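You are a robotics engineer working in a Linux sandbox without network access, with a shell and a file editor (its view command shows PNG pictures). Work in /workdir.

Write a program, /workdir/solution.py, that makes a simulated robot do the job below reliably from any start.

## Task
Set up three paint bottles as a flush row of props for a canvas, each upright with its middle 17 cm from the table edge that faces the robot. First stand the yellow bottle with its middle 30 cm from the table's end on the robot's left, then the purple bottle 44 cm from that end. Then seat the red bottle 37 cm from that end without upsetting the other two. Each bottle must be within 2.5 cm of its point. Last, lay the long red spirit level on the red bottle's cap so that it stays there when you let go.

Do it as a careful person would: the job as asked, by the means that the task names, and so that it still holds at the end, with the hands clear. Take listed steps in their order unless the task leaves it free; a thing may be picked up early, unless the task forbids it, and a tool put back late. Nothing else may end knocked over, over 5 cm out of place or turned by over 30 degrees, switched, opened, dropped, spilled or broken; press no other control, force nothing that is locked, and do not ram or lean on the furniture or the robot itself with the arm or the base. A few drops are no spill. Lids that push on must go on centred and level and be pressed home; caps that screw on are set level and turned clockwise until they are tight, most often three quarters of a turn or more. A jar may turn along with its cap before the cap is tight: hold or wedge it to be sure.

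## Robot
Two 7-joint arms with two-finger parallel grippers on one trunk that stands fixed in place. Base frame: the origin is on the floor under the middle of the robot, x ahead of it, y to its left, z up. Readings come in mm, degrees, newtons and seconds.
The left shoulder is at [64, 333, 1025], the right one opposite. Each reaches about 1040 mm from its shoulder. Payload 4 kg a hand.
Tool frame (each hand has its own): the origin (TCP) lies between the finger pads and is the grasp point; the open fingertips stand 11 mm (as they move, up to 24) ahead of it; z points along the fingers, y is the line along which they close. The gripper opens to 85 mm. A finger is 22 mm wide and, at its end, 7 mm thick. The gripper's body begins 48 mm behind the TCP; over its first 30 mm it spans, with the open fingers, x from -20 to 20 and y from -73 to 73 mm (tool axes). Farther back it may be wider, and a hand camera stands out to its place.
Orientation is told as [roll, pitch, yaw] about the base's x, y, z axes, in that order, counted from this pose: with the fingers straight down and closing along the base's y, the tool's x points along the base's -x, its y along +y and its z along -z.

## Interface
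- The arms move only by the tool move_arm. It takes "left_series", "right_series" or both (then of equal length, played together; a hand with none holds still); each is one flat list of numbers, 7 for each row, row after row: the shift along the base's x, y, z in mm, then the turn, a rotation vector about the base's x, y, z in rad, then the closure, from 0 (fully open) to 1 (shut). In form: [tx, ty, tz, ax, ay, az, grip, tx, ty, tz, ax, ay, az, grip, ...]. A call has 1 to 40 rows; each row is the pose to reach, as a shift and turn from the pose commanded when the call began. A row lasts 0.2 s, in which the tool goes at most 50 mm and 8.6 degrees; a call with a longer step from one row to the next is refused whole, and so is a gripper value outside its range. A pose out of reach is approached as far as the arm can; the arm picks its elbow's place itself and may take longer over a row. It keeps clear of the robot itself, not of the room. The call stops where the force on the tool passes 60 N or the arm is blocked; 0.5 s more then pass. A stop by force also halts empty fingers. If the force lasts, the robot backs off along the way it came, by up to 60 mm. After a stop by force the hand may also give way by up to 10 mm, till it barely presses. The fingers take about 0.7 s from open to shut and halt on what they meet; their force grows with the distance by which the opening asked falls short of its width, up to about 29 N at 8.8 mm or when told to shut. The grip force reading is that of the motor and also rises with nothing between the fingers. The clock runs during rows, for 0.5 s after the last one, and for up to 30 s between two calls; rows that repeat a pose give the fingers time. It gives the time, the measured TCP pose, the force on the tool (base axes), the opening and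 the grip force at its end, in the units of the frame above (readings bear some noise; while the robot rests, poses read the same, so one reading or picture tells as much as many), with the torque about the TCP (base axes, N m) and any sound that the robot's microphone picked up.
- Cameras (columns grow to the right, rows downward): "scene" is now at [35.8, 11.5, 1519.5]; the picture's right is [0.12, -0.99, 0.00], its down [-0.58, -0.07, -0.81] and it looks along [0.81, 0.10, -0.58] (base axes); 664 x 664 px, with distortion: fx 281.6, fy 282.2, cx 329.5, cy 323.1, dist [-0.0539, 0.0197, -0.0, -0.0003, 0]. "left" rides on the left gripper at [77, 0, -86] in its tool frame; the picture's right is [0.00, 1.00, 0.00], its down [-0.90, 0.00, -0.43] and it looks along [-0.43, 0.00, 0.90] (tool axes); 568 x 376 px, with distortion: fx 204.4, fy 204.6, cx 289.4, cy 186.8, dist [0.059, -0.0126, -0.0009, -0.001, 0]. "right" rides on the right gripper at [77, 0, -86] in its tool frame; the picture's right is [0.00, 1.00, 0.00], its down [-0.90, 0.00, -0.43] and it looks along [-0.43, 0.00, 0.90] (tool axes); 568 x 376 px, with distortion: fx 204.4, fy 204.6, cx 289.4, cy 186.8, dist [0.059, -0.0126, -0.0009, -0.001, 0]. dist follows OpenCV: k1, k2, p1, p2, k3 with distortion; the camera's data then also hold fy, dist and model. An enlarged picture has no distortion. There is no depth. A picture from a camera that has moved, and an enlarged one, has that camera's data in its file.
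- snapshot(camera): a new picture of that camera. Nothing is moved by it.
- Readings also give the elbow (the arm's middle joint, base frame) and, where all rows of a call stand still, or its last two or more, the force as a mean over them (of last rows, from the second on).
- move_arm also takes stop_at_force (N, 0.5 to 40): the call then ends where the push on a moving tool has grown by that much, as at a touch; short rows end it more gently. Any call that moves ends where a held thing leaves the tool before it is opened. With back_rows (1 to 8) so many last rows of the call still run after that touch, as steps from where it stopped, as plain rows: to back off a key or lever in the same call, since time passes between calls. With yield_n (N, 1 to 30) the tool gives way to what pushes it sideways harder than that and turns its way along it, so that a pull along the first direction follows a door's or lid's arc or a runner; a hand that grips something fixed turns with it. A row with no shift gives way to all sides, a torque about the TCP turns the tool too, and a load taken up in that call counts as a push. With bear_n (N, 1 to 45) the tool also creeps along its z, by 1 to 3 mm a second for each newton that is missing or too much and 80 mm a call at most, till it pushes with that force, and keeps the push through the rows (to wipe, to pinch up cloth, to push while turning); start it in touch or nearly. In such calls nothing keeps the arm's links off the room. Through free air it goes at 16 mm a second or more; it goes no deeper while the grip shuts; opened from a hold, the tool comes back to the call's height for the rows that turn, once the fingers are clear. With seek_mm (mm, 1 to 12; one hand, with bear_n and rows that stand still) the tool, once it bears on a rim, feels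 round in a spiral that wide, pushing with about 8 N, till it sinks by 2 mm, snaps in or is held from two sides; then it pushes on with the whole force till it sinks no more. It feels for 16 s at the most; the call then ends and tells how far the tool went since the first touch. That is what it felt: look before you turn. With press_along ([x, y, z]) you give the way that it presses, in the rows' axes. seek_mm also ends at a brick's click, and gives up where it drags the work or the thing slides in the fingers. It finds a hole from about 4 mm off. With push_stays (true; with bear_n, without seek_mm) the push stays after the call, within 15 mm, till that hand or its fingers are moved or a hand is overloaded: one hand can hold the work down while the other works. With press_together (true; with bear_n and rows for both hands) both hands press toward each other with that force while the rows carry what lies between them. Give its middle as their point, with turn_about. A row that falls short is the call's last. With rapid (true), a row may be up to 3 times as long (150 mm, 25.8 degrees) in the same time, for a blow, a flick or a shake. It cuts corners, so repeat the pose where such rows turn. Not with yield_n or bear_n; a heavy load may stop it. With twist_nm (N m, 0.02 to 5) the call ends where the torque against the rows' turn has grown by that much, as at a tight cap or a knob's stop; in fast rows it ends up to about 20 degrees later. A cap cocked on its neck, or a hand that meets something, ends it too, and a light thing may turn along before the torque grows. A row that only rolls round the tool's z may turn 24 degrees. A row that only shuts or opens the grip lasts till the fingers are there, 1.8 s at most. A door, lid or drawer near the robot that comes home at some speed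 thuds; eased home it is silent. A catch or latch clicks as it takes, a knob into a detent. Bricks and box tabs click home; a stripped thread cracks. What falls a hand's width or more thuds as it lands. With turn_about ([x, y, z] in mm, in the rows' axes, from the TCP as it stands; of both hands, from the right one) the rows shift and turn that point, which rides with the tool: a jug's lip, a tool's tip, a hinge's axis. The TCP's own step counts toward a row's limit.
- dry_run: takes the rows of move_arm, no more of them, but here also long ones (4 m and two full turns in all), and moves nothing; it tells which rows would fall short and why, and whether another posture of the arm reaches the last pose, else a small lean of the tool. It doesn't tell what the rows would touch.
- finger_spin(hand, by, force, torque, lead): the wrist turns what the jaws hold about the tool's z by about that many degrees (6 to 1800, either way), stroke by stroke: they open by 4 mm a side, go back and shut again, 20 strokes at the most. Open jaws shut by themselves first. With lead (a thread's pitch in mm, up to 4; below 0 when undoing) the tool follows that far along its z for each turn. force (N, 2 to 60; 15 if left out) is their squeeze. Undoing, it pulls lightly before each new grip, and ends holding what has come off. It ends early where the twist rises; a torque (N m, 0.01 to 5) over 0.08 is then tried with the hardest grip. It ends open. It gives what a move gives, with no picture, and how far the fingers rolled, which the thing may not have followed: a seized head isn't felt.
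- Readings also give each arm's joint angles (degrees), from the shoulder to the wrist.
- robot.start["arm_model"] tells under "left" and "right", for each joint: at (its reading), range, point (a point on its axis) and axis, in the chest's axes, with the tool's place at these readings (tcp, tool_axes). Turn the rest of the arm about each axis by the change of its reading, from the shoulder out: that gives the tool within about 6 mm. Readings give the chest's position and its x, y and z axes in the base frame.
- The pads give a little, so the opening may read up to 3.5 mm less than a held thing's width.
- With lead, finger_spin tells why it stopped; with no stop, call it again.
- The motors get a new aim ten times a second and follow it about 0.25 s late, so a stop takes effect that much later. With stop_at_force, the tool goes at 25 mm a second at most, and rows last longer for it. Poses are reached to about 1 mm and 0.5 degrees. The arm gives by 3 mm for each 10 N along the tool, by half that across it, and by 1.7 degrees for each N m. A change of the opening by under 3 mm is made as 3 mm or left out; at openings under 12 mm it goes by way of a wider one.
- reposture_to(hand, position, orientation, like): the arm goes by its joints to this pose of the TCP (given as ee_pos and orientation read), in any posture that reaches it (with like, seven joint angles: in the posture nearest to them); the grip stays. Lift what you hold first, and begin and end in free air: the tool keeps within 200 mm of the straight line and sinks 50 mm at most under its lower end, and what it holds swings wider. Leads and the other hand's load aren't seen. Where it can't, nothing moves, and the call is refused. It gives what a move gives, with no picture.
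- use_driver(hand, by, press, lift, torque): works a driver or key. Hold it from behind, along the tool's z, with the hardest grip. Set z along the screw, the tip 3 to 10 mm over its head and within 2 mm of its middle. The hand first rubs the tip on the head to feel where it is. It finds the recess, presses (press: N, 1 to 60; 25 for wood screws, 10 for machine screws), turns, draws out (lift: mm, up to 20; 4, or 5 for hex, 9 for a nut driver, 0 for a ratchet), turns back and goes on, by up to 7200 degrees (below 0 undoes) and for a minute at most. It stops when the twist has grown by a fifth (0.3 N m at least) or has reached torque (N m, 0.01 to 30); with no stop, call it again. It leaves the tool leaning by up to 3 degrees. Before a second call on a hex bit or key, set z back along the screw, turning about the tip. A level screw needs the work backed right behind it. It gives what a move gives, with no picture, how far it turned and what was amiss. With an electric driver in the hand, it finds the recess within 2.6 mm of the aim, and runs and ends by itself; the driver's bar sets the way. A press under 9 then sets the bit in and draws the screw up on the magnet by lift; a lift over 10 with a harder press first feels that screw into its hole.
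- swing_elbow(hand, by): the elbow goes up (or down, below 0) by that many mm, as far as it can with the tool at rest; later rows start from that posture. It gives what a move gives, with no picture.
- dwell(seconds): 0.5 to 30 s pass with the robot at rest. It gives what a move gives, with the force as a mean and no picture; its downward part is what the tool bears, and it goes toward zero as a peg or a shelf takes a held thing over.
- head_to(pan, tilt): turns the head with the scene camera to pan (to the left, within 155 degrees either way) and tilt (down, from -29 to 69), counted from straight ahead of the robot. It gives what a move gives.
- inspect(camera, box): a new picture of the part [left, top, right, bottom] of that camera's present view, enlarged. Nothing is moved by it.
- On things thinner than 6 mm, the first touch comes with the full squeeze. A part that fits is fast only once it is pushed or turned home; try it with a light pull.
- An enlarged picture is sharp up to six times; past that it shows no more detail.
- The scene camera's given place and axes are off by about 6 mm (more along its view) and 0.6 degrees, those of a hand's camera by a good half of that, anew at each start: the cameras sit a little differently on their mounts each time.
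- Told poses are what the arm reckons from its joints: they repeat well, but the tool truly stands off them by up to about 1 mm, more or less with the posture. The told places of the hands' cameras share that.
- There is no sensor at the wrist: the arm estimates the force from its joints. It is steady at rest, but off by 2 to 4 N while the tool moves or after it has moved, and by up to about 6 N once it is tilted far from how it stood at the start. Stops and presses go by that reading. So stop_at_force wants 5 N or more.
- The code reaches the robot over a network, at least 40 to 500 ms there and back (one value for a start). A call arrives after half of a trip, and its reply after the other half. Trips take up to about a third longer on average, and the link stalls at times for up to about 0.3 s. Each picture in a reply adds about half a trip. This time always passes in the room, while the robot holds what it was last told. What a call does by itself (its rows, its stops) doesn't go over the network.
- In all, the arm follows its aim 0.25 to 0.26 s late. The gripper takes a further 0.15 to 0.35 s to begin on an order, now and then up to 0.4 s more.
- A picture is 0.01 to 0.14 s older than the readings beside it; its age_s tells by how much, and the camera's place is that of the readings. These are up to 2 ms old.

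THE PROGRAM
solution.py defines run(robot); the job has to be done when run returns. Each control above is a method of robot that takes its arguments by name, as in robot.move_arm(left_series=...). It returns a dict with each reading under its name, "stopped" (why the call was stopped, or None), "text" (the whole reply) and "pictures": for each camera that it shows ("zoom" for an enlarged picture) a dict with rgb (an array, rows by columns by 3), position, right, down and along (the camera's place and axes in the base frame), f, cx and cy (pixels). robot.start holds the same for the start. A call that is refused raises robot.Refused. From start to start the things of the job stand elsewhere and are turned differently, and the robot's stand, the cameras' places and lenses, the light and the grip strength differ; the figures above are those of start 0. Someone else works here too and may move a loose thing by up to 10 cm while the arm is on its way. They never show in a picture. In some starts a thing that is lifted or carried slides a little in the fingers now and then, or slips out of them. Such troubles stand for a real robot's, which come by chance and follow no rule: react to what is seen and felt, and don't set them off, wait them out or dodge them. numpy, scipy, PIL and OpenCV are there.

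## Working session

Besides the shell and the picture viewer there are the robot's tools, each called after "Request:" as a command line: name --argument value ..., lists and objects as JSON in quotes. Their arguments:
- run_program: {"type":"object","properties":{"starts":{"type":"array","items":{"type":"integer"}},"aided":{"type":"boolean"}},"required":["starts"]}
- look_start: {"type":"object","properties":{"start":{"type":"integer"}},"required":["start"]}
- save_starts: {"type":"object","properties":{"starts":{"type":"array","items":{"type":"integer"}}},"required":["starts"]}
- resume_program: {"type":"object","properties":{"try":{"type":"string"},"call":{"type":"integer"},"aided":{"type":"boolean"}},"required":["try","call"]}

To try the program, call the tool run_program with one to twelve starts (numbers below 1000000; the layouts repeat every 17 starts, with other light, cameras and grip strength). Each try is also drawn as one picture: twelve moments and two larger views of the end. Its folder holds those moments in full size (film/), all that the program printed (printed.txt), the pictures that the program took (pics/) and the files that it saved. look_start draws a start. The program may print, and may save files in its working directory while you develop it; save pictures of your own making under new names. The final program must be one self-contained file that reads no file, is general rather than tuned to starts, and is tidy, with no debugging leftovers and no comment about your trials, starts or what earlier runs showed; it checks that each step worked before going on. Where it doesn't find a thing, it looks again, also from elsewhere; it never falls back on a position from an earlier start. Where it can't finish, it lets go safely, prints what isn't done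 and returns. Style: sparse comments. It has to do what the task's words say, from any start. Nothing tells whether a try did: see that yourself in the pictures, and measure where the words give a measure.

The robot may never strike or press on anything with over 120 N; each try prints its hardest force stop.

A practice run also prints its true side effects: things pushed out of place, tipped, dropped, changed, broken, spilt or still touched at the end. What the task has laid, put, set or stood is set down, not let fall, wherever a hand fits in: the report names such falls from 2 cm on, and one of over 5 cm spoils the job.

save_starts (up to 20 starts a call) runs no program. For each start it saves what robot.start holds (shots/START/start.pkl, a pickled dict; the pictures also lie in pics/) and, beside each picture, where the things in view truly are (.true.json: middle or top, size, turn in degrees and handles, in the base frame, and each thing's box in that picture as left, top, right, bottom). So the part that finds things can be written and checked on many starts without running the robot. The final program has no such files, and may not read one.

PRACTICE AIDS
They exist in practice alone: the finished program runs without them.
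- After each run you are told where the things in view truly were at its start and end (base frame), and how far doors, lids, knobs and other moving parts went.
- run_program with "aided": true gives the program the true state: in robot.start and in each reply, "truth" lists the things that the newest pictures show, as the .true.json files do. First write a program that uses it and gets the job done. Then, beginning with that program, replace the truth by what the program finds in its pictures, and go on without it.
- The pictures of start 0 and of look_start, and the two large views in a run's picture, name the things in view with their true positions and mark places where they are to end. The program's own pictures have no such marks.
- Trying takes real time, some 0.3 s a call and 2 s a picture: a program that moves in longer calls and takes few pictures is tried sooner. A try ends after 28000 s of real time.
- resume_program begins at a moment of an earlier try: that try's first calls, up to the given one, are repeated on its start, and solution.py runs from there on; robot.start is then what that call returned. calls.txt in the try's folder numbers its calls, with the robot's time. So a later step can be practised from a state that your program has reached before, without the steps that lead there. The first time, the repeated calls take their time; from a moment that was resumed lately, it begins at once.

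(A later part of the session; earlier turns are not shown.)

```bash
cd /workdir && ls && cat src/a_geom.py && cat src/b_see.py
```

```text
devlib.py
ev.py
ev_table.py
ov.py
pics
runs
shots
solution.py
src
start0
stats.py
v
"""Stand three paint bottles in a row and balance a spirit level on the middle one."""
import itertools

import cv2
import numpy as np
from scipy.spatial.transform import Rotation

UP = np.array([0.0, 0.0, 1.0])
TOOL_AT_ZERO = np.diag([-1.0, 1.0, -1.0])
SIDE = {"left": 1, "right": -1}
FULL_OPENING = 85.0

ROW_DEPTH = 170.0
ROW = {"yellow": 300.0, "purple": 440.0, "red": 370.0}
FINGER_ROOM = {"yellow": -4.0, "purple": 4.0, "red": 0.0}

BOTTLE_RADIUS, BOTTLE_HEIGHT, CAP_RADIUS = 24.5, 126.0, 14.7
BOTTLE_GRIP_HEIGHT = 84.0
LEVEL_HALF = np.array([225.0, 11.0, 26.0])


class Trouble(Exception):
    """A step failed and may be tried again after a new look."""


def unit(v):
    return v / np.linalg.norm(v)


def direction(heading):
    return np.array([np.cos(np.radians(heading)), np.sin(np.radians(heading)), 0.0])


def heading_of(v):
    return np.degrees(np.arctan2(v[1], v[0]))


def wrap(angle, period=360.0):
    return (angle + period / 2) % period - period / 2


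def turn(axis, degrees):
    return Rotation.from_rotvec(np.radians(degrees) * np.asarray(axis, float)).as_matrix()


def apart(a, b):
    return float(np.hypot(*(a - b)[:2]))


class Pose:
    def __init__(self, p, axes=np.eye(3)):
        self.p, self.axes = np.array(p, float), np.array(axes, float)

    def __matmul__(self, other):
        return Pose(self.place(other.p), self.axes @ other.axes)

    def inverse(self):
        return Pose(-self.p @ self.axes, self.axes.T)

    def place(self, points):
        return np.asarray(points, float) @ self.axes.T + self.p

    def local(self, points):
        return (points - self.p) @ self.axes

    def moved(self, shift):
        return Pose(self.p + shift, self.axes)

    def raised(self, height):
        return self.moved(height * UP)

    def backed(self, distance):
        return self.moved(-distance * self.axes[:, 2])

    def turn_to(self, other):
        return Rotation.from_matrix(other.axes @ self.axes.T).as_rotvec()

    def toward(self, other, share):
        spin = Rotation.from_rotvec(share * self.turn_to(other)).as_matrix()
        return Pose(self.p + share * (other.p - self.p), spin @ self.axes)

    def steps_to(self, other, mm, degrees):
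        count = max(np.linalg.norm(other.p - self.p) / mm,
                    np.degrees(np.linalg.norm(self.turn_to(other))) / degrees)
        return max(1, int(np.ceil(count)))


def tool_pose(p, heading, pitch):
    """Fingers point `pitch` degrees below `heading` and close sideways; the camera is on top."""
    z = np.cos(np.radians(pitch)) * direction(heading) - np.sin(np.radians(pitch)) * UP
    y = direction(heading - 90)
    return Pose(p, np.column_stack([np.cross(y, z), y, z]))


def ring(radius, height, count=16):
    a = np.linspace(0, 2 * np.pi, count, endpoint=False)
    return np.column_stack([radius * np.cos(a), radius * np.sin(a), np.full(count, float(height))])


def lattice(xs, ys, zs):
    return np.array(list(itertools.product(xs, ys, zs)), float)


def hand_parts(opening):
    """Convex pieces of the hand, as points in the tool frame. The two fingertips come first."""
    half = opening / 2
    joint = -77.5 + np.sqrt(57.5 ** 2 - (half - 5.5) ** 2)
    tip = joint + 44.5

    def link(side, width, outline):
        corners = np.array(outline + outline[:1], float)
        edge = np.vstack([np.linspace(a, b, 4, endpoint=False) for a, b in zip(corners, corners[1:])])
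        return np.array([(x, side * y, z) for x in (-width, 0, width) for y, z in edge])

    outlines = [(11, [(half, tip), (half + 7.5, tip), (half + 13, joint + 6), (half, joint + 6)]),
                (14, [(half + 2, joint + 4), (half + 28, joint - 1), (half + 31, joint - 8), (68, -80), (30, -88)]),
                (20, [(half + 2, joint), (half + 13, joint + 2), (20, -78), (7, -75)])]
    parts = [link(side, width, outline) for width, outline in outlines for side in (-1, 1)]
    parts.append(lattice((-20, 0, 20), (-18, -6, 6, 18), (-48, -75)))
    parts.append(np.vstack([ring(40, z) for z in (-78, -100, -120)]))
    parts.append(np.vstack([ring(48, z) for z in range(-140, -341, -25)]))
    parts.append(lattice((-60, -45), (-22, 0, 22), (-124, -104, -84)))
    parts.append(lattice((55, 100), (-22, 0, 22), (-110, -72)))
    parts.append(lattice((45, 78), (-50, 0, 50), (-150, -122)))
    return parts


def shoulder(hand):
    return np.array([60.0, 330.0 * SIDE[hand], 1025.0])


def reachable(hand, pose):
    arm = pose.backed(310).p - shoulder(hand)
    facing = heading_of(pose.axes[:, 1]) + 90
    twist = wrap(facing - heading_of(pose.p - shoulder(hand)))
    return 310 < np.linalg.norm(arm) < 716 and abs(twist) < 115


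def box_distance(excess):
    return np.linalg.norm(np.maximum(excess, 0), axis=-1) + np.minimum(excess.max(axis=-1), 0)


class Bottle:
    """The frame's origin is the middle of the foot; z runs to the cap."""
    width = 2 * BOTTLE_RADIUS
    surface = np.vstack([ring(BOTTLE_RADIUS, h) for h in (0, 23, 46, 69, 92)] + [ring(15, 110), ring(15, 126)])

    def __init__(self, pose, doubt=0.0):
        self.pose, self.doubt = pose, doubt

    @property
    def middle(self):
        return self.pose.place([0, 0, 62])

    @property
    def upright(self):
        return self.pose.axes[2, 2] > 0.9

    def distance(self, points):
        q = self.pose.local(points)
        radial, height = np.hypot(q[:, 0], q[:, 1]), q[:, 2]
        pieces = [np.column_stack([radial - r, np.abs(height - top / 2) - top / 2])
                  for r, top in ((BOTTLE_RADIUS, 93), (20, 100), (15, BOTTLE_HEIGHT))]
        return np.min([box_distance(piece) for piece in pieces], axis=0)


class Level:
    """The frame's origin is the level's middle; x runs along it, z to the vial's notch."""
    surface = lattice(np.linspace(-225, 225, 31), (-11, 11), (-26, 0, 26))

    def __init__(self, pose, doubt=0.0):
        self.pose, self.doubt = pose, doubt

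    @property
    def middle(self):
        return self.pose.p

    @property
    def upright(self):
        return abs(self.pose.axes[2, 2]) > 0.7

    @property
    def width(self):
        return 2 * LEVEL_HALF[1 if self.upright else 2]

    @property
    def half_height(self):
        return LEVEL_HALF[2 if self.upright else 1]

    def distance(self, points):
        return box_distance(np.abs(self.pose.local(points)) - LEVEL_HALF)


class Table:
    def __init__(self, corner, heading):
        self.corner, self.heading, self.height = np.array(corner, float), heading, corner[2]
        self.inward, self.rightward = direction(heading), direction(heading - 90)

    def point(self, depth, along):
        return self.corner + depth * self.inward + along * self.rightward

    def coordinates(self, p):
        return (p - self.corner) @ self.inward, (p - self.corner) @ self.rightward

    def goal(self, colour):
        return self.point(ROW_DEPTH, ROW[colour] + FINGER_ROOM[colour])


def clearance(points, path, things):
    """Least distance from `things` of tool-frame `points` moved along the poses of `path`."""
    poses = path[:1]
    for a, b in zip(path, path[1:]):
        count = a.steps_to(b, 12, 4)
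        poses = poses + [a.toward(b, k / count) for k in range(1, count + 1)]
    cloud = np.vstack([pose.place(points) for pose in poses])
    least = 200.0
    for thing in things:
        span = 280 if isinstance(thing, Level) else 120
        near = cloud[np.abs(cloud - thing.middle).max(axis=1) < span]
        if len(near):
            least = min(least, thing.distance(near).min())
    return least


def hand_clearance(opening, path, things):
    return clearance(np.vstack(hand_parts(opening)), path, things)


LAYERS = ("cap", "yellow", "purple", "red", "other", "vial", "seen")
CAP_SHAPE = np.vstack([ring(CAP_RADIUS, 126, 24), ring(CAP_RADIUS, 110, 24), ring(13.5, 105, 24)])
SHOULDER_SHAPE = np.vstack([ring(13.5, 105, 24), ring(24, 92, 24), ring(24, 80, 24)])
BODY_SHAPE = np.vstack([ring(24.5, 92, 12), ring(24.5, 2, 12)])
BAR_SHAPE = lattice((-217, 217), (-10.8, 10.8), (-26, 26))
VIAL_SHAPE = np.vstack([ring(r, h, 8) for r, h in ((3.3, -20), (5.3, -6), (5.3, 6), (3.3, 20))])[:, ::-1] + 16 * UP
CELL = 4.0


def ramp(x, zero, one):
    return np.clip((x - zero) / (one - zero), 0, 1)


def climb(score, steps, rounds=5):
    """Pattern search for the offsets that maximise `score`, beginning with `steps`."""
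    best, steps = np.zeros(len(steps)), np.diag(np.array(steps, float))
    moves = [sign * step for step in steps for sign in (1, -1)]
    moves += [s * a + t * b for a, b in itertools.combinations(steps, 2) for s in (1, -1) for t in (1, -1)]
    top = score(best)
    for scale in 0.5 ** np.arange(rounds):
        for _ in range(12):
            before = top
            for move in moves:
                value = score(best + scale * move)
                if value > top:
                    best, top = best + scale * move, value
            if top <= before:
                break
    return best


class View:
    """One picture, undistorted and split into colour layers; the hand and `covers` are blanked out."""

    def __init__(self, picture, covers=()):
        self.camera = Pose(picture["position"], np.column_stack([picture[k] for k in ("right", "down", "along")]))
        self.focal = np.array([picture["f"], picture.get("fy", picture["f"])])
        self.centre = np.array([picture["cx"], picture["cy"]])
        rgb = np.asarray(picture["rgb"], np.float32)
        self.size = np.array(rgb.shape[1::-1])
        seen = np.ones(rgb.shape[:2], np.float32)
        if "dist" in picture:
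            lens = np.array([[self.focal[0], 0, self.centre[0]], [0, self.focal[1], self.centre[1]], [0, 0, 1]])
            rgb, seen = (cv2.undistort(image, lens, np.array(picture["dist"], float)) for image in (rgb, seen))
        self.seen = (seen > 0.99).astype(np.uint8)
        for cover in covers:
            self.blank(self.seen, cover, 5)
        rgb = cv2.GaussianBlur(rgb, (0, 0), 0.8) + 5
        pixels = rgb[self.seen > 0][::5]
        low, high = np.percentile(pixels.sum(axis=1), [70, 90])
        rgb /= np.median(pixels[(pixels.sum(axis=1) >= low) & (pixels.sum(axis=1) <= high)], axis=0)
        self.light = rgb.max(axis=2)
        redness, blueness = np.log(rgb[..., 0] / rgb[..., 1]), np.log(rgb[..., 2] / rgb[..., 1])
        tint = np.hypot(redness + 0.02, blueness - 0.08)
        yellow = ramp(blueness, -0.45, -0.95) * ramp(redness, -0.05, 0.08) * ramp(redness, 0.5, 0.35)
        purple = ramp(blueness, 0.25, 0.5) * ramp(redness, 0.0, 0.12) * ramp(blueness - redness, 0, 0.2)
        red = (ramp(redness, 0.15, 0.5) * ramp(blueness + 0.45 * redness, -0.05, 0.1)
               * ramp(redness - 2 * blueness, -0.1, 0.1))
        other = ramp(tint, 0.3, 0.5) * np.clip(1 - yellow - purple - red, 0, 1)
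        cap = ramp(self.light - 1.5 * np.clip(blueness, -0.1, 0.16), 0.68, 0.42) * ramp(tint, 0.36, 0.2)
        vial = ramp(blueness, -0.2, -0.55) * ramp(redness, 0.05, -0.1)
        self.layers = np.dstack([cap, yellow, purple, red, other, vial, np.ones_like(cap)]) * self.seen[..., None]
        self.integrate()

    def integrate(self):
        sums = np.cumsum(self.layers, axis=1) - self.layers / 2
        self.sums = np.pad(sums, ((1, 1), (0, 0), (0, 0))).astype(np.float32)

    def project(self, points):
        q = self.camera.local(points)
        return q[..., :2] / np.maximum(q[..., 2:], 3) * self.focal + self.centre

    def outline(self, points):
        return cv2.convexHull(self.project(points).astype(np.float32))[:, 0]

    def blank(self, image, points, margin):
        if self.camera.local(points)[:, 2].max() > 20:
            corners = np.round(self.outline(points)).astype(np.int32)
            cv2.fillConvexPoly(image, corners, 0)
            cv2.polylines(image, [corners], True, 0, 2 * margin + 1)

    def ignore_red(self, points):
        keep = np.ones_like(self.seen)
        self.blank(keep, points, 2)
        self.layers[(keep == 0) & (self.layers[..., LAYERS.index("red")] > 0.1)] = 0
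        self.integrate()

    def content(self, polygon):
        """The sum of each layer inside a convex polygon, by Green's theorem."""
        if polygon is not None and (polygon.min() < 0 or (polygon >= self.size).any()):
            frame = np.array([[0, 0], [1, 0], [1, 1], [0, 1]]) * self.size - 0.5
            polygon = common(polygon, frame.astype(np.float32))
        if polygon is None:
            return dict.fromkeys(LAYERS, 0.0)
        loop = np.vstack([polygon, polygon[:1]])
        count = max(2, 200 // len(polygon))
        at = np.arange(len(polygon) * count + 1) / count
        x, y = (np.interp(at, np.arange(len(loop)), loop[:, k]).astype(np.float32) for k in (0, 1))
        values = cv2.remap(self.sums, (x[1:] + x[:-1])[None] / 2, (y[1:] + y[:-1])[None] / 2 + 1,
                           cv2.INTER_LINEAR, borderMode=cv2.BORDER_REPLICATE)[0]
        sign = np.sign(cv2.contourArea(polygon, oriented=True))
        return dict(zip(LAYERS, sign * np.diff(y) @ values))

    def sample(self, image, points):
        u = self.project(points).astype(np.float32)
        return cv2.remap(np.ascontiguousarray(image, np.float32), u[..., 0], u[..., 1], cv2.INTER_LINEAR)

    def plan(self, layer, points):
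        return self.sample(self.layers[..., LAYERS.index(layer)], points)

    def doubt(self, p):
        return 3 + np.linalg.norm(p - self.camera.p) / 110 * (2 if self.camera.p[2] > 1450 else 1)


def common(a, b):
    area, polygon = cv2.intersectConvexConvex(a, b)
    return polygon[:, 0] if area > 0.5 and polygon is not None else None


def table_cells(table):
    depth, along = np.meshgrid(np.arange(-40, 680, CELL), np.arange(-40, 1000, CELL), indexing="ij")
    return table.point(depth[..., None], along[..., None])


def stamp(image, angle, length, width, offset=0.0):
    """Mean of a table map over a rectangle that lies `offset` from each cell, along `angle`."""
    reach = int((length / 2 + abs(offset)) / CELL) + int(width / 2 / CELL) + 1
    depth, right = np.mgrid[-reach:reach + 1, -reach:reach + 1] * CELL
    c, s = direction(angle)[:2]
    kernel = (np.abs(depth * c - right * s - offset) <= length / 2) & (np.abs(depth * s + right * c) <= width / 2)
    return cv2.filter2D(image, -1, (kernel / kernel.sum()).astype(np.float32), borderType=cv2.BORDER_CONSTANT)


def peaks(response, count, least):
    response, found = response.copy(), []
    while len(found) < count and response.max() > least:
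        row, column = np.unravel_index(response.argmax(), response.shape)
        found.append((row, column))
        response[max(0, row - 10):row + 11, max(0, column - 10):column + 11] = -1
    return found


def edge_line(view, origin, heading, across, along, angles):
    """Offset and heading of the line where the dark floor gives way to the table top, and its contrast."""
    best = (-1.0, 0.0, heading)
    for angle in heading + np.asarray(angles):
        points = origin + across[:, None, None] * direction(angle) + along[:, None] * direction(angle + 90)
        light, seen = view.sample(np.minimum(view.light, 0.9), points), view.sample(view.seen, points) > 0.99
        near, far = (np.where(np.roll(seen, k, 0) & np.roll(seen, -k, 0),
                              np.roll(light, -k, 0) - np.roll(light, k, 0), 0).mean(axis=1) for k in (2, 8))
        rise = np.minimum(near, far + 0.05)[8:-8]
        k = int(rise.argmax())
        if rise[k] > best[0]:
            weight = np.maximum(near[k + 5:k + 12], 0) ** 2
            best = (rise[k], weight @ across[k + 5:k + 12] / max(weight.sum(), 1e-9), angle)
    return best


def find_table(view, guess, spread, swing):
    """The table's near left corner and heading, at the height of `guess` and within `spread` of it."""
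    across = np.arange(-spread - 16, spread + 16, 2.0)
    middle = guess.point(0, 370)
    along = np.arange(-420, 330, 6.0)
    _, _, heading = edge_line(view, middle, guess.heading, across, along, np.arange(-swing, swing + 0.1, 0.5))
    front, depth, heading = edge_line(view, middle, heading, across, along, np.arange(-0.5, 0.51, 0.1))
    corner = middle + depth * direction(heading) + 370 * direction(heading + 90)
    end, offset, _ = edge_line(view, corner, heading - 90, across, np.arange(10, 290, 4.0), [0])
    if min(front, end) < 0.1:
        return None
    return Table(corner + offset * direction(heading - 90), heading)


def bottle_match(view, pose, colour):
    """How well a bottle at `pose` explains the picture, and whether it is plainly there."""
    top, shoulder_line = view.outline(pose.place(CAP_SHAPE)), view.outline(pose.place(SHOULDER_SHAPE))
    cap, rim, both = view.content(top), view.content(shoulder_line), view.content(common(top, shoulder_line))
    body = view.content(view.outline(pose.place(BODY_SHAPE)))
    painted, shown = rim[colour] - both[colour], rim["seen"] - both["seen"]
    score = cap["cap"] - cap["seen"] / 2 + painted - shown / 2 + 0.3 * body[colour]
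    plain = (cap["seen"] > 0.45 * cv2.contourArea(top) and shown > 0.15 * cap["seen"]
             and cap["cap"] > 0.66 * cap["seen"] and painted > 0.6 * shown)
    return score, plain


def standing(p, x=0.0, y=0.0):
    return Pose(p + [x, y, 0])


def lying(middle, heading):
    axes = np.column_stack([-UP, direction(heading + 90), direction(heading)])
    return Pose(middle - 62 * direction(heading), axes)


def fit_standing(view, colour, foot):
    x, y = climb(lambda d: bottle_match(view, standing(foot, *d), colour)[0], (4, 4))
    return standing(foot, x, y)


def fit_lying(view, colour, cap, heading):
    def pose(d):
        return lying(cap + [d[0], d[1], 0] - 50 * direction(heading + d[2]), heading + d[2])
    return pose(climb(lambda d: bottle_match(view, pose(d), colour)[0], (4, 4, 8), 4))


def find_bottles(view, table, colour, count):
    cells = table_cells(table)
    cap = view.plan("cap", cells + 120 * UP)
    response = (stamp(cap, 0, 16, 16) * (1.2 - stamp(cap, 0, 70, 70))
                * stamp(view.plan(colour, cells + 88 * UP), 0, 44, 44))
    poses = [fit_standing(view, colour, cells[at]) for at in peaks(response, count, 0.08)]
    if colour in ROW:
        cells = cells + BOTTLE_RADIUS * UP
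        cap, paint = view.plan("cap", cells), view.plan(colour, cells)
        cap = stamp(cap, 0, 16, 16) * (1.2 - stamp(cap, 0, 70, 70))
        angles = np.arange(0, 360, 20)
        response = np.array([cap * stamp(paint, a, 20, 44, -28) * (1 + stamp(paint, a, 80, 44, -76)) for a in angles])
        for at in peaks(response.max(axis=0), 2, 0.25):
            poses.append(fit_lying(view, colour, cells[at], table.heading + angles[response[:, at[0], at[1]].argmax()]))
    found = []
    for pose in poses:
        score, plain = bottle_match(view, pose, colour)
        bottle = Bottle(pose, view.doubt(pose.p))
        if plain and min(table.coordinates(bottle.middle)) > 0:
            found.append((score * (1.0 if bottle.upright else 0.85), bottle))
    return [bottle for _, bottle in sorted(found, key=lambda item: -item[0])]


def level_match(view, pose):
    bar, vial = view.content(view.outline(pose.place(BAR_SHAPE))), view.content(view.outline(pose.place(VIAL_SHAPE)))
    score = bar["red"] + bar["vial"] - bar["seen"] / 2 + 2 * vial["vial"] - vial["seen"]
    plain = bar["red"] > 0.7 * bar["seen"] and vial["vial"] > 0.5 * vial["seen"] > 4
    return score, plain


def resting(p, heading, roll):
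    """A level whose underside has its middle at `p`: upright (roll 0) or on one of its faces (90, -90)."""
    return Pose(p + LEVEL_HALF[1 if roll else 2] * UP, turn(UP, heading) @ turn([1, 0, 0], roll))


def fit_level(view, p, heading, roll):
    def pose(d):
        return resting(p + d[0] * direction(heading) + d[1] * direction(heading + 90), heading + d[2], roll)
    return pose(climb(lambda d: level_match(view, pose(d))[0], (8, 4, 1.5)))


def find_level(view, table, rises=(0.0,)):
    """The level, lying at one of the heights `rises` above the table."""
    found = []
    for rise in rises:
        cells = table_cells(table) + rise * UP
        red, seen, vial = (view.plan(layer, cells + 36 * UP) for layer in ("red", "seen", "vial"))
        angles = np.arange(0, 180, 4)
        response = np.array([stamp(red + vial - seen / 2, a, 434, 20) for a in angles])
        response += 0.4 * stamp(vial, 0, 20, 20)
        k, row, column = np.unravel_index(response.argmax(), response.shape)
        for roll in (0, 90, -90) if response.max() > 0.1 else ():
            pose = fit_level(view, cells[row, column], table.heading + angles[k], roll)
            score, plain = level_match(view, pose)
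            if plain:
                found.append((score * (0.93 if roll else 1.0), Level(pose, view.doubt(pose.p))))
    return max(found, key=lambda item: item[0])[1] if found else None
```

```bash
cd /workdir && cat src/c_arm.py && cat src/d_job.py
```

```text
class Slipped(Trouble):
    pass


class Arms:
    def __init__(self, robot):
        self.robot, self.state = robot, robot.start
        self.closure = {hand: 0.0 for hand in SIDE}
        self.held = {hand: None for hand in SIDE}

    def pose(self, hand):
        spin = Rotation.from_euler("xyz", self.state[hand + "_orientation"], degrees=True).as_matrix()
        return Pose(self.state[hand + "_ee_pos"], spin @ TOOL_AT_ZERO)

    def opening(self, hand):
        return self.state[hand + "_gripper_width"]

    def check_hold(self, hand):
        if self.held[hand] and self.opening(hand) < self.held[hand] - 12:
            self.held[hand] = None
            raise Slipped("it slipped out of the fingers")

    def play(self, hand, poses, **options):
        start, rows = self.pose(hand), []
        for pose in poses:
            rows += [*(pose.p - start.p), *start.turn_to(pose), self.closure[hand]]
        self.state = self.robot.move_arm(**{hand + "_series": [float(v) for v in rows]}, **options)
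        self.check_hold(hand)
        return self.state["stopped"]

    def move(self, hand, *path, speed=40.0):
        """Go through the poses of `path` on straight legs; `speed` is in mm a row."""
        for goal in path:
            for _ in range(4):
                start = self.pose(hand)
                count = start.steps_to(goal, speed / 1.5, min(8.0, speed / 4) / 1.5)
                shares = np.arange(1, count + 1) / count
                poses = [start.toward(goal, s * s * (3 - 2 * s)) for s in shares[:40]]
                stopped = self.play(hand, poses)
                if stopped and self.held[hand]:
                    self.wait(hand, 0.5)
                if stopped:
                    raise Trouble(stopped)
                if self.pose(hand).steps_to(goal, 4, 2) == 1:
                    break
            else:
                raise Trouble("the arm can't reach a pose")

    def wait(self, hand, seconds):
        self.state = self.robot.dwell(seconds=seconds)
        self.check_hold(hand)

    def fingers(self, hand, opening):
        self.closure[hand] = float(np.clip(1 - opening / FULL_OPENING, 0, 1))
        self.held[hand] = None
        self.play(hand, [self.pose(hand)])

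    def grip(self, hand, width):
        self.fingers(hand, 0)
        if abs(self.opening(hand) - width + 1) > 5:
            raise Trouble(f"the fingers closed to {self.opening(hand)} mm, not on {width} mm")
        self.held[hand] = width

    def touch(self, hand, shift, force=6.0):
        """Move slowly by `shift`; True if something was met on the way."""
        start = self.pose(hand)
        goal = start.moved(shift)
        count = start.steps_to(goal, 5, 8)
        return bool(self.play(hand, [start.toward(goal, (k + 1) / count) for k in range(count)],
                              stop_at_force=force))

    def rest_pose(self, hand):
        return tool_pose([440, 600 * SIDE[hand], 1210], 20 * SIDE[hand], 65)

    def unfold(self, hand):
        pose = self.rest_pose(hand)
        angles = Rotation.from_matrix(pose.axes @ TOOL_AT_ZERO).as_euler("xyz", degrees=True)
        self.state = self.robot.reposture_to(hand=hand, position=pose.p.tolist(), orientation=angles.tolist(),
                                             like=[-20, 10, 15, 80, -5, 70, 30])


class Job:
    def __init__(self, robot):
        self.robot, self.arms = robot, Arms(robot)
        self.table, self.things = None, {}
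        self.active = None

    def others(self, *names):
        return [thing for name, thing in self.things.items() if name not in names]

    # Free moves

    def travel(self, hand, goal):
        """Bring the empty hand to `goal`, over the things on the table; the other hand makes room."""
        if self.active not in (None, hand):
            self.park()
        self.active = hand
        start, opening = self.arms.pose(hand), self.arms.opening(hand)
        things = self.others()
        needed = min(40, hand_clearance(opening, [start], things), hand_clearance(opening, [goal], things)) - 3
        top = self.table.height + 240
        over = [pose.raised(max(0, top - pose.p[2])) for pose in (start, goal)]
        for k, pose in enumerate(over):
            while not reachable(hand, pose) and apart(pose.p, shoulder(hand)) > 600:
                over[k] = pose = pose.moved(-10 * direction(heading_of(pose.p - shoulder(hand))))
        near = apart(start.p, goal.p) < 130
        if near and hand_clearance(opening, [start, goal], things) > needed:
            over = []
        self.arms.move(hand, *[pose for pose, end in zip(over, (start, goal)) if end.steps_to(pose, 5, 5) > 1])
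        self.arms.move(hand, goal, speed=30 if goal.p[2] < top else 45)

    def park(self):
        if self.active:
            self.travel(self.active, self.arms.rest_pose(self.active))
        self.active = None

    def carry(self, hand, name, grip, end, lifts):
        """Take the held thing to above the tool pose `end`, no higher than is needed."""
        start, opening = self.arms.pose(hand), self.arms.opening(hand)
        points = np.vstack(hand_parts(opening) + [grip.place(self.things[name].surface)])
        things = self.others(name)
        sideways = [0 * UP] + [100 * direction(self.table.heading + a) for a in (0, 180, 40, -40)]
        routes = []
        for lift in lifts:
            over = end.raised(lift)
            first = start.raised(max(0, over.p[2] - start.p[2]))
            for offset in sideways:
                path = [first] + ([over.moved(offset)] if offset.any() else []) + [over]
                ends = min(clearance(points, [pose], things) for pose in (first, over))
                if all(reachable(hand, pose) for pose in path):
                    room = clearance(points, path, things)
                    routes.append((min(room, 16) + min(room - ends + 3, 0) * (room < 16), path))
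                    if routes[-1][0] >= 14:
                        break
            else:
                continue
            break
        if not routes or max(room for room, _ in routes) < 4:
            raise Trouble("no free way to carry it")
        path = max(routes, key=lambda route: route[0])[1]
        self.arms.move(hand, *path, speed=25)

    def set_down(self, hand, height):
        """Lower until the held thing bears; the tool is expected at `height` then."""
        gap = self.arms.pose(hand).p[2] - height
        if gap > 35:
            self.arms.move(hand, self.arms.pose(hand).raised(25 - gap), speed=12)
        for force in (6.0, 7.0, 8.0, 9.0):
            before = self.arms.pose(hand).p[2]
            met = self.arms.touch(hand, (height - 12 - before) * UP, force)
            now = self.arms.pose(hand).p[2]
            if not met:
                raise Trouble("nothing took the weight")
            if now < height + 3 or before - now < 2:
                return
        raise Trouble("it doesn't come to rest")

    def let_go(self, hand, name, width):
        pose, things = self.arms.pose(hand), self.others(name)
        self.arms.fingers(hand, width + 7)
        way_out = [pose, pose.backed(95)]
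        for extra in (24, 16):
            if hand_clearance(width + extra, way_out, things) > 8:
                self.arms.fingers(hand, min(FULL_OPENING, width + extra))
                break
        self.arms.move(hand, way_out[-1], speed=15)

    # Bottles

    def bottle_grasp(self, foot, heading, pitch):
        return tool_pose(foot + BOTTLE_GRIP_HEIGHT * UP - 4 * direction(heading), heading, pitch)

    def best_heading(self, hand, foot, pitch, opening, wish, things):
        best = (np.inf, None)
        for off in sorted(range(-70, 71, 7), key=abs):
            pose = self.bottle_grasp(foot, wish + off, pitch)
            if abs(off) / 7 >= best[0] or not all(reachable(hand, p) for p in (pose, pose.raised(60), pose.backed(95))):
                continue
            room = hand_clearance(opening, [pose, pose.backed(95)], things)
            cost = abs(off) / 7 + 2 * max(0, 18 - room)
            if room > 2 and cost < best[0]:
                best = (cost, wish + off)
        return best

    def plan_bottle(self, name, goal):
        foot, things = self.things[name].pose.p, self.others(name)
        best = (np.inf, None)
        for hand in SIDE:
            radial = [heading_of(p - shoulder(hand)) for p in (foot, goal)]
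            base = apart(foot, shoulder(hand)) / 25 - 3 * (hand == self.active)
            for pitch in range(48, 9, -4):
                cost = base + (48 - pitch) / 4
                if cost >= best[0]:
                    break
                pick = self.best_heading(hand, foot, pitch, FULL_OPENING, radial[0], things)
                if cost + pick[0] >= best[0]:
                    continue
                put = self.best_heading(hand, goal, pitch, Bottle.width + 7, (radial[1] + self.table.heading) / 2, things)
                if cost + pick[0] + put[0] < best[0]:
                    best = (cost + pick[0] + put[0], (hand, pitch, pick[1], put[1]))
        if best[1] is None:
            raise Trouble(f"no free grasp for the {name} bottle")
        return best[1]

    def move_bottle(self, name, goal):
        for _ in range(5):
            hand, pitch, heading, put_heading = self.plan_bottle(name, goal)
            planned = self.things[name].pose.p
            self.travel(hand, self.bottle_grasp(planned, heading, pitch).backed(95))
            self.arms.fingers(hand, FULL_OPENING)
            if self.still_there(hand, name, planned, 25):
                planned = self.things[name].pose.p
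                self.arms.move(hand, self.bottle_grasp(planned, heading, pitch).backed(55), speed=20)
                if self.still_there(hand, name, planned, 8):
                    break
                self.arms.move(hand, self.arms.pose(hand).backed(40), speed=20)
        else:
            raise Trouble(f"the {name} bottle doesn't stay put")
        bottle = self.things[name]
        self.arms.move(hand, self.bottle_grasp(bottle.pose.p, heading, pitch), speed=12)
        self.arms.grip(hand, bottle.width)
        grip = self.bottle_grasp(bottle.pose.p, heading, pitch).inverse() @ bottle.pose
        self.see_held(hand, name, grip)
        end = self.bottle_grasp(goal, put_heading, pitch)
        self.carry(hand, name, grip, end, (20, 45, 70, 100, 145))
        self.see_held(hand, name, grip)
        self.set_down(hand, end.p[2])
        self.things[name] = Bottle(Pose(goal), 5)
        self.let_go(hand, name, bottle.width)
        self.look(hand)

    # Level

    def level_grasp(self, level, heading, pitch, shift):
        p = level.middle + shift * direction(heading)
        return tool_pose([p[0], p[1], level.middle[2] - level.half_height + (37 if level.upright else 24)], heading, pitch)

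    def level_grasps(self, level, things, shifts):
        """Free grasps of `level` as (cost, hand, heading, pitch, shift), the best first."""
        found = []
        along = heading_of(level.pose.axes[:, 0])
        for heading, pitch, shift in itertools.product((along, along + 180), (62, 70, 78), shifts):
            pose = self.level_grasp(level, heading, pitch, shift)
            hands = [hand for hand in SIDE if reachable(hand, pose) and reachable(hand, pose.backed(100))]
            room = hand_clearance(level.width + 20, [pose, pose.backed(100)], things) if hands else 0
            for hand in hands if room > 4 else ():
                twist = abs(wrap(heading - heading_of(pose.p - shoulder(hand))))
                cost = 2 * max(0, 16 - room) + abs(shift) / 3 + (pitch - 62) / 4 + twist / 15
                found.append((cost + apart(pose.p, shoulder(hand)) / 100, hand, heading, pitch, shift))
        return sorted(found)

    def level_on(self, level, top, heading):
        """The level as it would lie on the point `top`, turned so that `heading` is along it."""
        axes = turn(UP, heading) @ (np.eye(3) if level.upright else turn([1, 0, 0], 90))
        return Level(Pose(top + level.half_height * UP, axes))

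    def plan_balance(self, level, cap, things):
        for cost, hand, heading, pitch, shift in self.level_grasps(level, things, (0, 12, -12, 24, -24, 36, -36)):
            for off in (0, 10, 20, 30, 40):
                put = self.table.heading - SIDE[hand] * off
                pose = self.level_grasp(self.level_on(level, cap, put), put, pitch, shift)
                lifted = self.level_grasp(level, heading, pitch, shift).raised(150)
                if all(reachable(hand, p) for p in (pose.raised(30), pose.backed(100), lifted)):
                    return cost, (hand, heading, pitch, shift, put)
        return np.inf, None

    def take_level(self, planner):
        for _ in range(5):
            plan = planner()
            if plan is None:
                raise Trouble("no free grasp for the level")
            hand, heading, pitch, shift = plan[:4]
            level = self.things["level"]
            self.travel(hand, self.level_grasp(level, heading, pitch, shift).backed(100))
            self.arms.fingers(hand, FULL_OPENING)
            for back, limit in ((55, 25), (0, 8)):
                if not self.still_there(hand, "level", level.middle, limit):
                    break
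                level = self.things["level"]
                change = wrap(heading_of(level.pose.axes[:, 0]) - heading, 180)
                if abs(change) > 10:
                    break
                heading += change
                if back:
                    self.arms.fingers(hand, level.width + 20)
                self.arms.move(hand, self.level_grasp(level, heading, pitch, shift).backed(back), speed=12)
            else:
                self.arms.grip(hand, level.width)
                return plan, self.level_grasp(level, heading, pitch, shift).inverse() @ level.pose
        raise Trouble("the level doesn't stay put")

    def plan_shift(self, row):
        """A grasp and a new place on the table from which the level can be taken once `row` stands."""
        level, things = self.things["level"], self.others("level")
        depth, along = self.table.coordinates(level.middle)
        grasps = self.level_grasps(level, things, (0, 20, -20, 40, -40, 70, -70, 110, -110, 150, -150))
        for _, hand, heading, pitch, shift in grasps[:6]:
            put = heading + wrap(self.table.heading + 90 - heading, 180)
            for to_along, to_depth in itertools.product((np.clip(along, 250, 600), 370, 280, 480), (55, 40)):
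                new = self.level_on(level, self.table.point(to_depth, to_along), put)
                pose = self.level_grasp(new, put, pitch, shift)
                if (reachable(hand, pose) and clearance(new.surface, [new.pose], things + row) > 25
                        and hand_clearance(level.width + 20, [pose, pose.backed(100)], things) > 10):
                    return hand, heading, pitch, shift, pose
        return None

    def shift_level(self, row):
        (hand, _, _, shift, end), grip = self.take_level(lambda: self.plan_shift(row))
        width = self.things["level"].width
        self.see_held(hand, "level", grip)
        self.carry(hand, "level", grip, end, (12, 150) if abs(shift) < 50 else (2,))
        self.set_down(hand, end.p[2])
        self.things["level"] = Level(self.arms.pose(hand) @ grip, 5)
        self.let_go(hand, "level", width)
        self.look(hand)

    def cap_top(self):
        return self.things["red"].pose.p + BOTTLE_HEIGHT * UP

    def balance_level(self):
        (hand, _, pitch, shift, put), grip = self.take_level(
            lambda: self.plan_balance(self.things["level"], self.cap_top(), self.others("level"))[1])
        level = self.things["level"]
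        self.see_held(hand, "level", grip)
        end = self.level_grasp(self.level_on(level, self.cap_top(), put), put, pitch, shift)
        aside = -45 * direction(put) + 35 * SIDE[hand] * direction(put + 90)
        self.carry(hand, "level", grip, end.moved(aside), (22,))
        grip = self.see_held(hand, "level", grip)
        end = self.level_grasp(self.level_on(level, self.cap_top(), put), put, pitch, shift)
        end = end.moved(self.cap_top() + level.half_height * UP - (end @ grip).p)
        self.arms.move(hand, end.raised(14), speed=12)
        self.see_held(hand, "level", grip)
        self.set_down(hand, end.p[2])
        self.see_held(hand, "level", grip)
        self.things["level"] = Level(self.arms.pose(hand) @ grip, 5)
        self.let_go(hand, "level", level.width)
        self.look(hand)

    def do(self):
        for hand in SIDE:
            self.arms.unfold(hand)
        self.survey()
        row = [Bottle(Pose(self.table.goal(name))) for name in ROW]
        level = self.things["level"]
        cost, _ = self.plan_balance(level, self.table.goal("red") + BOTTLE_HEIGHT * UP, row + self.others("level", *ROW))
        print('level cost', cost)
        if cost > 45 or clearance(level.surface, [level.pose], row) < 15:
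            self.shift_level(row)
        for name in ROW:
            self.move_bottle(name, self.table.goal(name))
        self.balance_level()
        self.park()
        self.overview()
```

```bash
cd /workdir && cat src/z_aided.py && cat src/z_trace.py && cat ev.py && cat ov.py && cat ev_table.py && ls runs
```

```text
import json
LOG=None
def log(*a):
    global LOG
    LOG=LOG or open('log.txt','w'); print(*a,file=LOG,flush=True)
NAMES={'yellow paint bottle':'yellow','violet paint bottle':'purple','red paint bottle':'red','spirit level':'level'}
class Spy:
    def __init__(s,robot): s.r=robot; s.start=robot.start; s.Refused=robot.Refused; s.n=0; s.last={}; s.truth=robot.start.get('truth')
    def __getattr__(s,k):
        f=getattr(s.r,k)
        def g(**kw):
            r=f(**kw); s.n+=1; s.truth=r.get('truth')
            if 'clock' in r and k not in('snapshot','inspect'):
                h=kw.get('hand') or ('right' if 'right_series' in kw else 'left')
                log(s.n,k,h,r['clock'],r[h+'_ee_pos'],r[h+'_orientation'],'w',r[h+'_gripper_width'],'F',r[h+'_ft_force'],'J',[round(j) for j in r[h+'_joint angles']],(r['stopped'] or '')[:110],[l for l in r['text'].split('\n') if 'sound' in l or 'short' in l or 'heard' in l])
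            for t in s.truth or []:
                if t['name'] in NAMES:
                    v=(t['centre'],t['yaw'],t['tilt'])
                    if s.last.get(t['name'])!=v: log('      T',NAMES[t['name']],*v)
                    s.last[t['name']]=v
            return r
        return g
class Aided(Job):
    def note(s,tag,cam,r):
        pic=r['pictures'][cam]
        s.k=getattr(s,'k',0)+1
        import pickle
        h=cam if cam in SIDE else 'left'
        pickle.dump(dict(tag=tag,cam=cam,pic=pic,truth=r.get('truth'),last=dict(s.robot.last),tool=(s.arms.pose(h).p,s.arms.pose(h).axes),opening=s.arms.opening(h),table=None if s.table is None else (s.table.corner,s.table.heading)),open(f'v{s.k:03d}_{tag}.pkl','wb'))
        for t in r['truth']:
            n=NAMES.get(t['name'])
            if n=='level': s.things[n]=Level(Pose(t['centre'],turn(UP,t['yaw'])))
            elif 'paint bottle' in t['name']: s.things[n or t['name']]=Bottle(Pose(np.array(t['centre'])-61*UP))
    def look(s,hand,tag='look'): s.note(tag,hand,s.robot.snapshot(camera=hand))
    def overview(s):
        s.robot.head_to(pan=0,tilt=42)
        p=s.robot.start['pictures']['scene']; f=p['f']
        r=s.robot.inspect(camera='scene',box=[int(p['cx']-.62*f),int(p['cy']-.62*f),int(p['cx']+.62*f),int(p['cy']+.62*f)])
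        s.note('scene','zoom',r); return r
    def survey(s):
        r=s.overview()
        t=[t for t in r['truth']+s.robot.start['truth'] if t['name']=='island front edge']
        if t:
            t=t[0]; h=t['yaw']+90
            s.table=Table(np.array(t['top'])-125*direction(h)+730*direction(h+90),h)
        else: s.table=Table([530,370,900],0); print('NO TABLE')
        for along in (150,480):
            s.travel('left',tool_pose(s.table.point(15,along)+300*UP,s.table.heading,65)); s.look('left','survey')
    def still_there(s,hand,name,p,limit):
        s.look(hand,'pre_'+name); return apart(s.things[name].middle,p)<limit
    def see_held(s,hand,name,grip):
        s.look(hand,'held_'+name); return s.arms.pose(hand).inverse()@s.things[name].pose
def run(robot):
    j=Aided(Spy(robot))
    try: j.do()
    except Trouble as e:
        print('TROUBLE',e); j.robot.dwell(seconds=2)
        j.look(j.active,'trouble'); j.overview()
BOTTLE_GRIP_HEIGHT=72.0
_carry=Job.carry
Job.carry=lambda s,h,n,g,e,lifts:_carry(s,h,n,g,e,(55,75,100,145) if n!='level' else lifts)
_play=Arms.play
def play(s,hand,poses,**o):
    if not s.held[hand] or o: return _play(s,hand,poses,**o)
    for k in range(0,len(poses),3):
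        st=_play(s,hand,poses[k:k+3])
        for t in s.robot.truth:
            if t['name'] in NAMES and np.linalg.norm(t['centre']-s.pose(hand).p)<60:
                d=t['centre']-s.pose(hand).p; f=direction(heading_of(s.pose(hand).axes[:,1])+90)
                log('REL',NAMES[t['name']],s.state['clock'],'z',round(s.pose(hand).p[2]),'fwd %.0f side %.0f up %.0f'%(d@f,d@s.pose(hand).axes[:,1],d[2]),'tilt',t['tilt'],'w',s.opening(hand))
        if st: return st
Arms.play=play
import sys,glob,pickle,time,collections
exec(open('src/a_geom.py').read()+open('src/b_see.py').read())
np.set_printoptions(precision=1,suppress=True,linewidth=200)
def mk(d):
    cov=[Pose(*d['tool']).place(p) for p in hand_parts(d['opening'])[:8]] if d['cam']!='zoom' else []
    return View(d['pic'],cov)
def true_table(run):
    d=pickle.load(open(sorted(glob.glob(run+'/v*look*.pkl')+glob.glob(run+'/v*survey*.pkl'))[0],'rb')); return Table(*d['table'])
def load(f): return pickle.load(open(f,'rb'))
import json,numpy as np,cv2
def load(p):
    d=json.load(open(p+'.json')); d['rgb']=cv2.imread(p+'.png')[:,:,::-1].copy(); return d
def proj(c,P):
    P=np.atleast_2d(P)-c['position']
    z=P@np.array(c['along']); x=P@np.array(c['right'])/z; y=P@np.array(c['down'])/z
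    if 'dist' in c:
        k1,k2,p1,p2,k3=c['dist']; r=x*x+y*y; s=1+k1*r+k2*r*r+k3*r**3
        x,y=x*s+2*p1*x*y+p2*(r+2*x*x), y*s+p1*(r+2*y*y)+2*p2*x*y
    return np.stack([c['f']*x+c['cx'],c.get('fy',c['f'])*y+c['cy']],-1)
def mont(ims,cols,path):
    h=max(i.shape[0] for i in ims); w=max(i.shape[1] for i in ims)
    n=(len(ims)+cols-1)//cols
    M=np.zeros((h*n,w*cols,3),np.uint8)
    for k,i in enumerate(ims): M[h*(k//cols):h*(k//cols)+i.shape[0],w*(k%cols):w*(k%cols)+i.shape[1]]=i
    cv2.imwrite(path,M[:,:,::-1],[cv2.IMWRITE_JPEG_QUALITY,90])
from ev import *
for run in sorted(glob.glob('runs/00[456]_*')):
    T=true_table(run); out=[]
    t0=time.time()
    for f in sorted(glob.glob(run+'/v00[123]*.pkl')):
        d=load(f); v=mk(d)
        t=find_table(v,Table([500,370,900],0),220,20) if d['cam']=='zoom' else find_table(v,Table(T.corner+[10,-10,0],1),50,3)
        out.append(None if t is None else np.array([*(t.point(0,370)-T.point(0,370))[:2],t.heading]))
    print(run,*out,round(time.time()-t0,1))
002_start0
003_start0
004_start0
005_start1
005_start13
005_start15
005_start16
005_start2
005_start4
005_start5
005_start6
005_start7
005_start9
006_start14
006_start6
006_start8
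```

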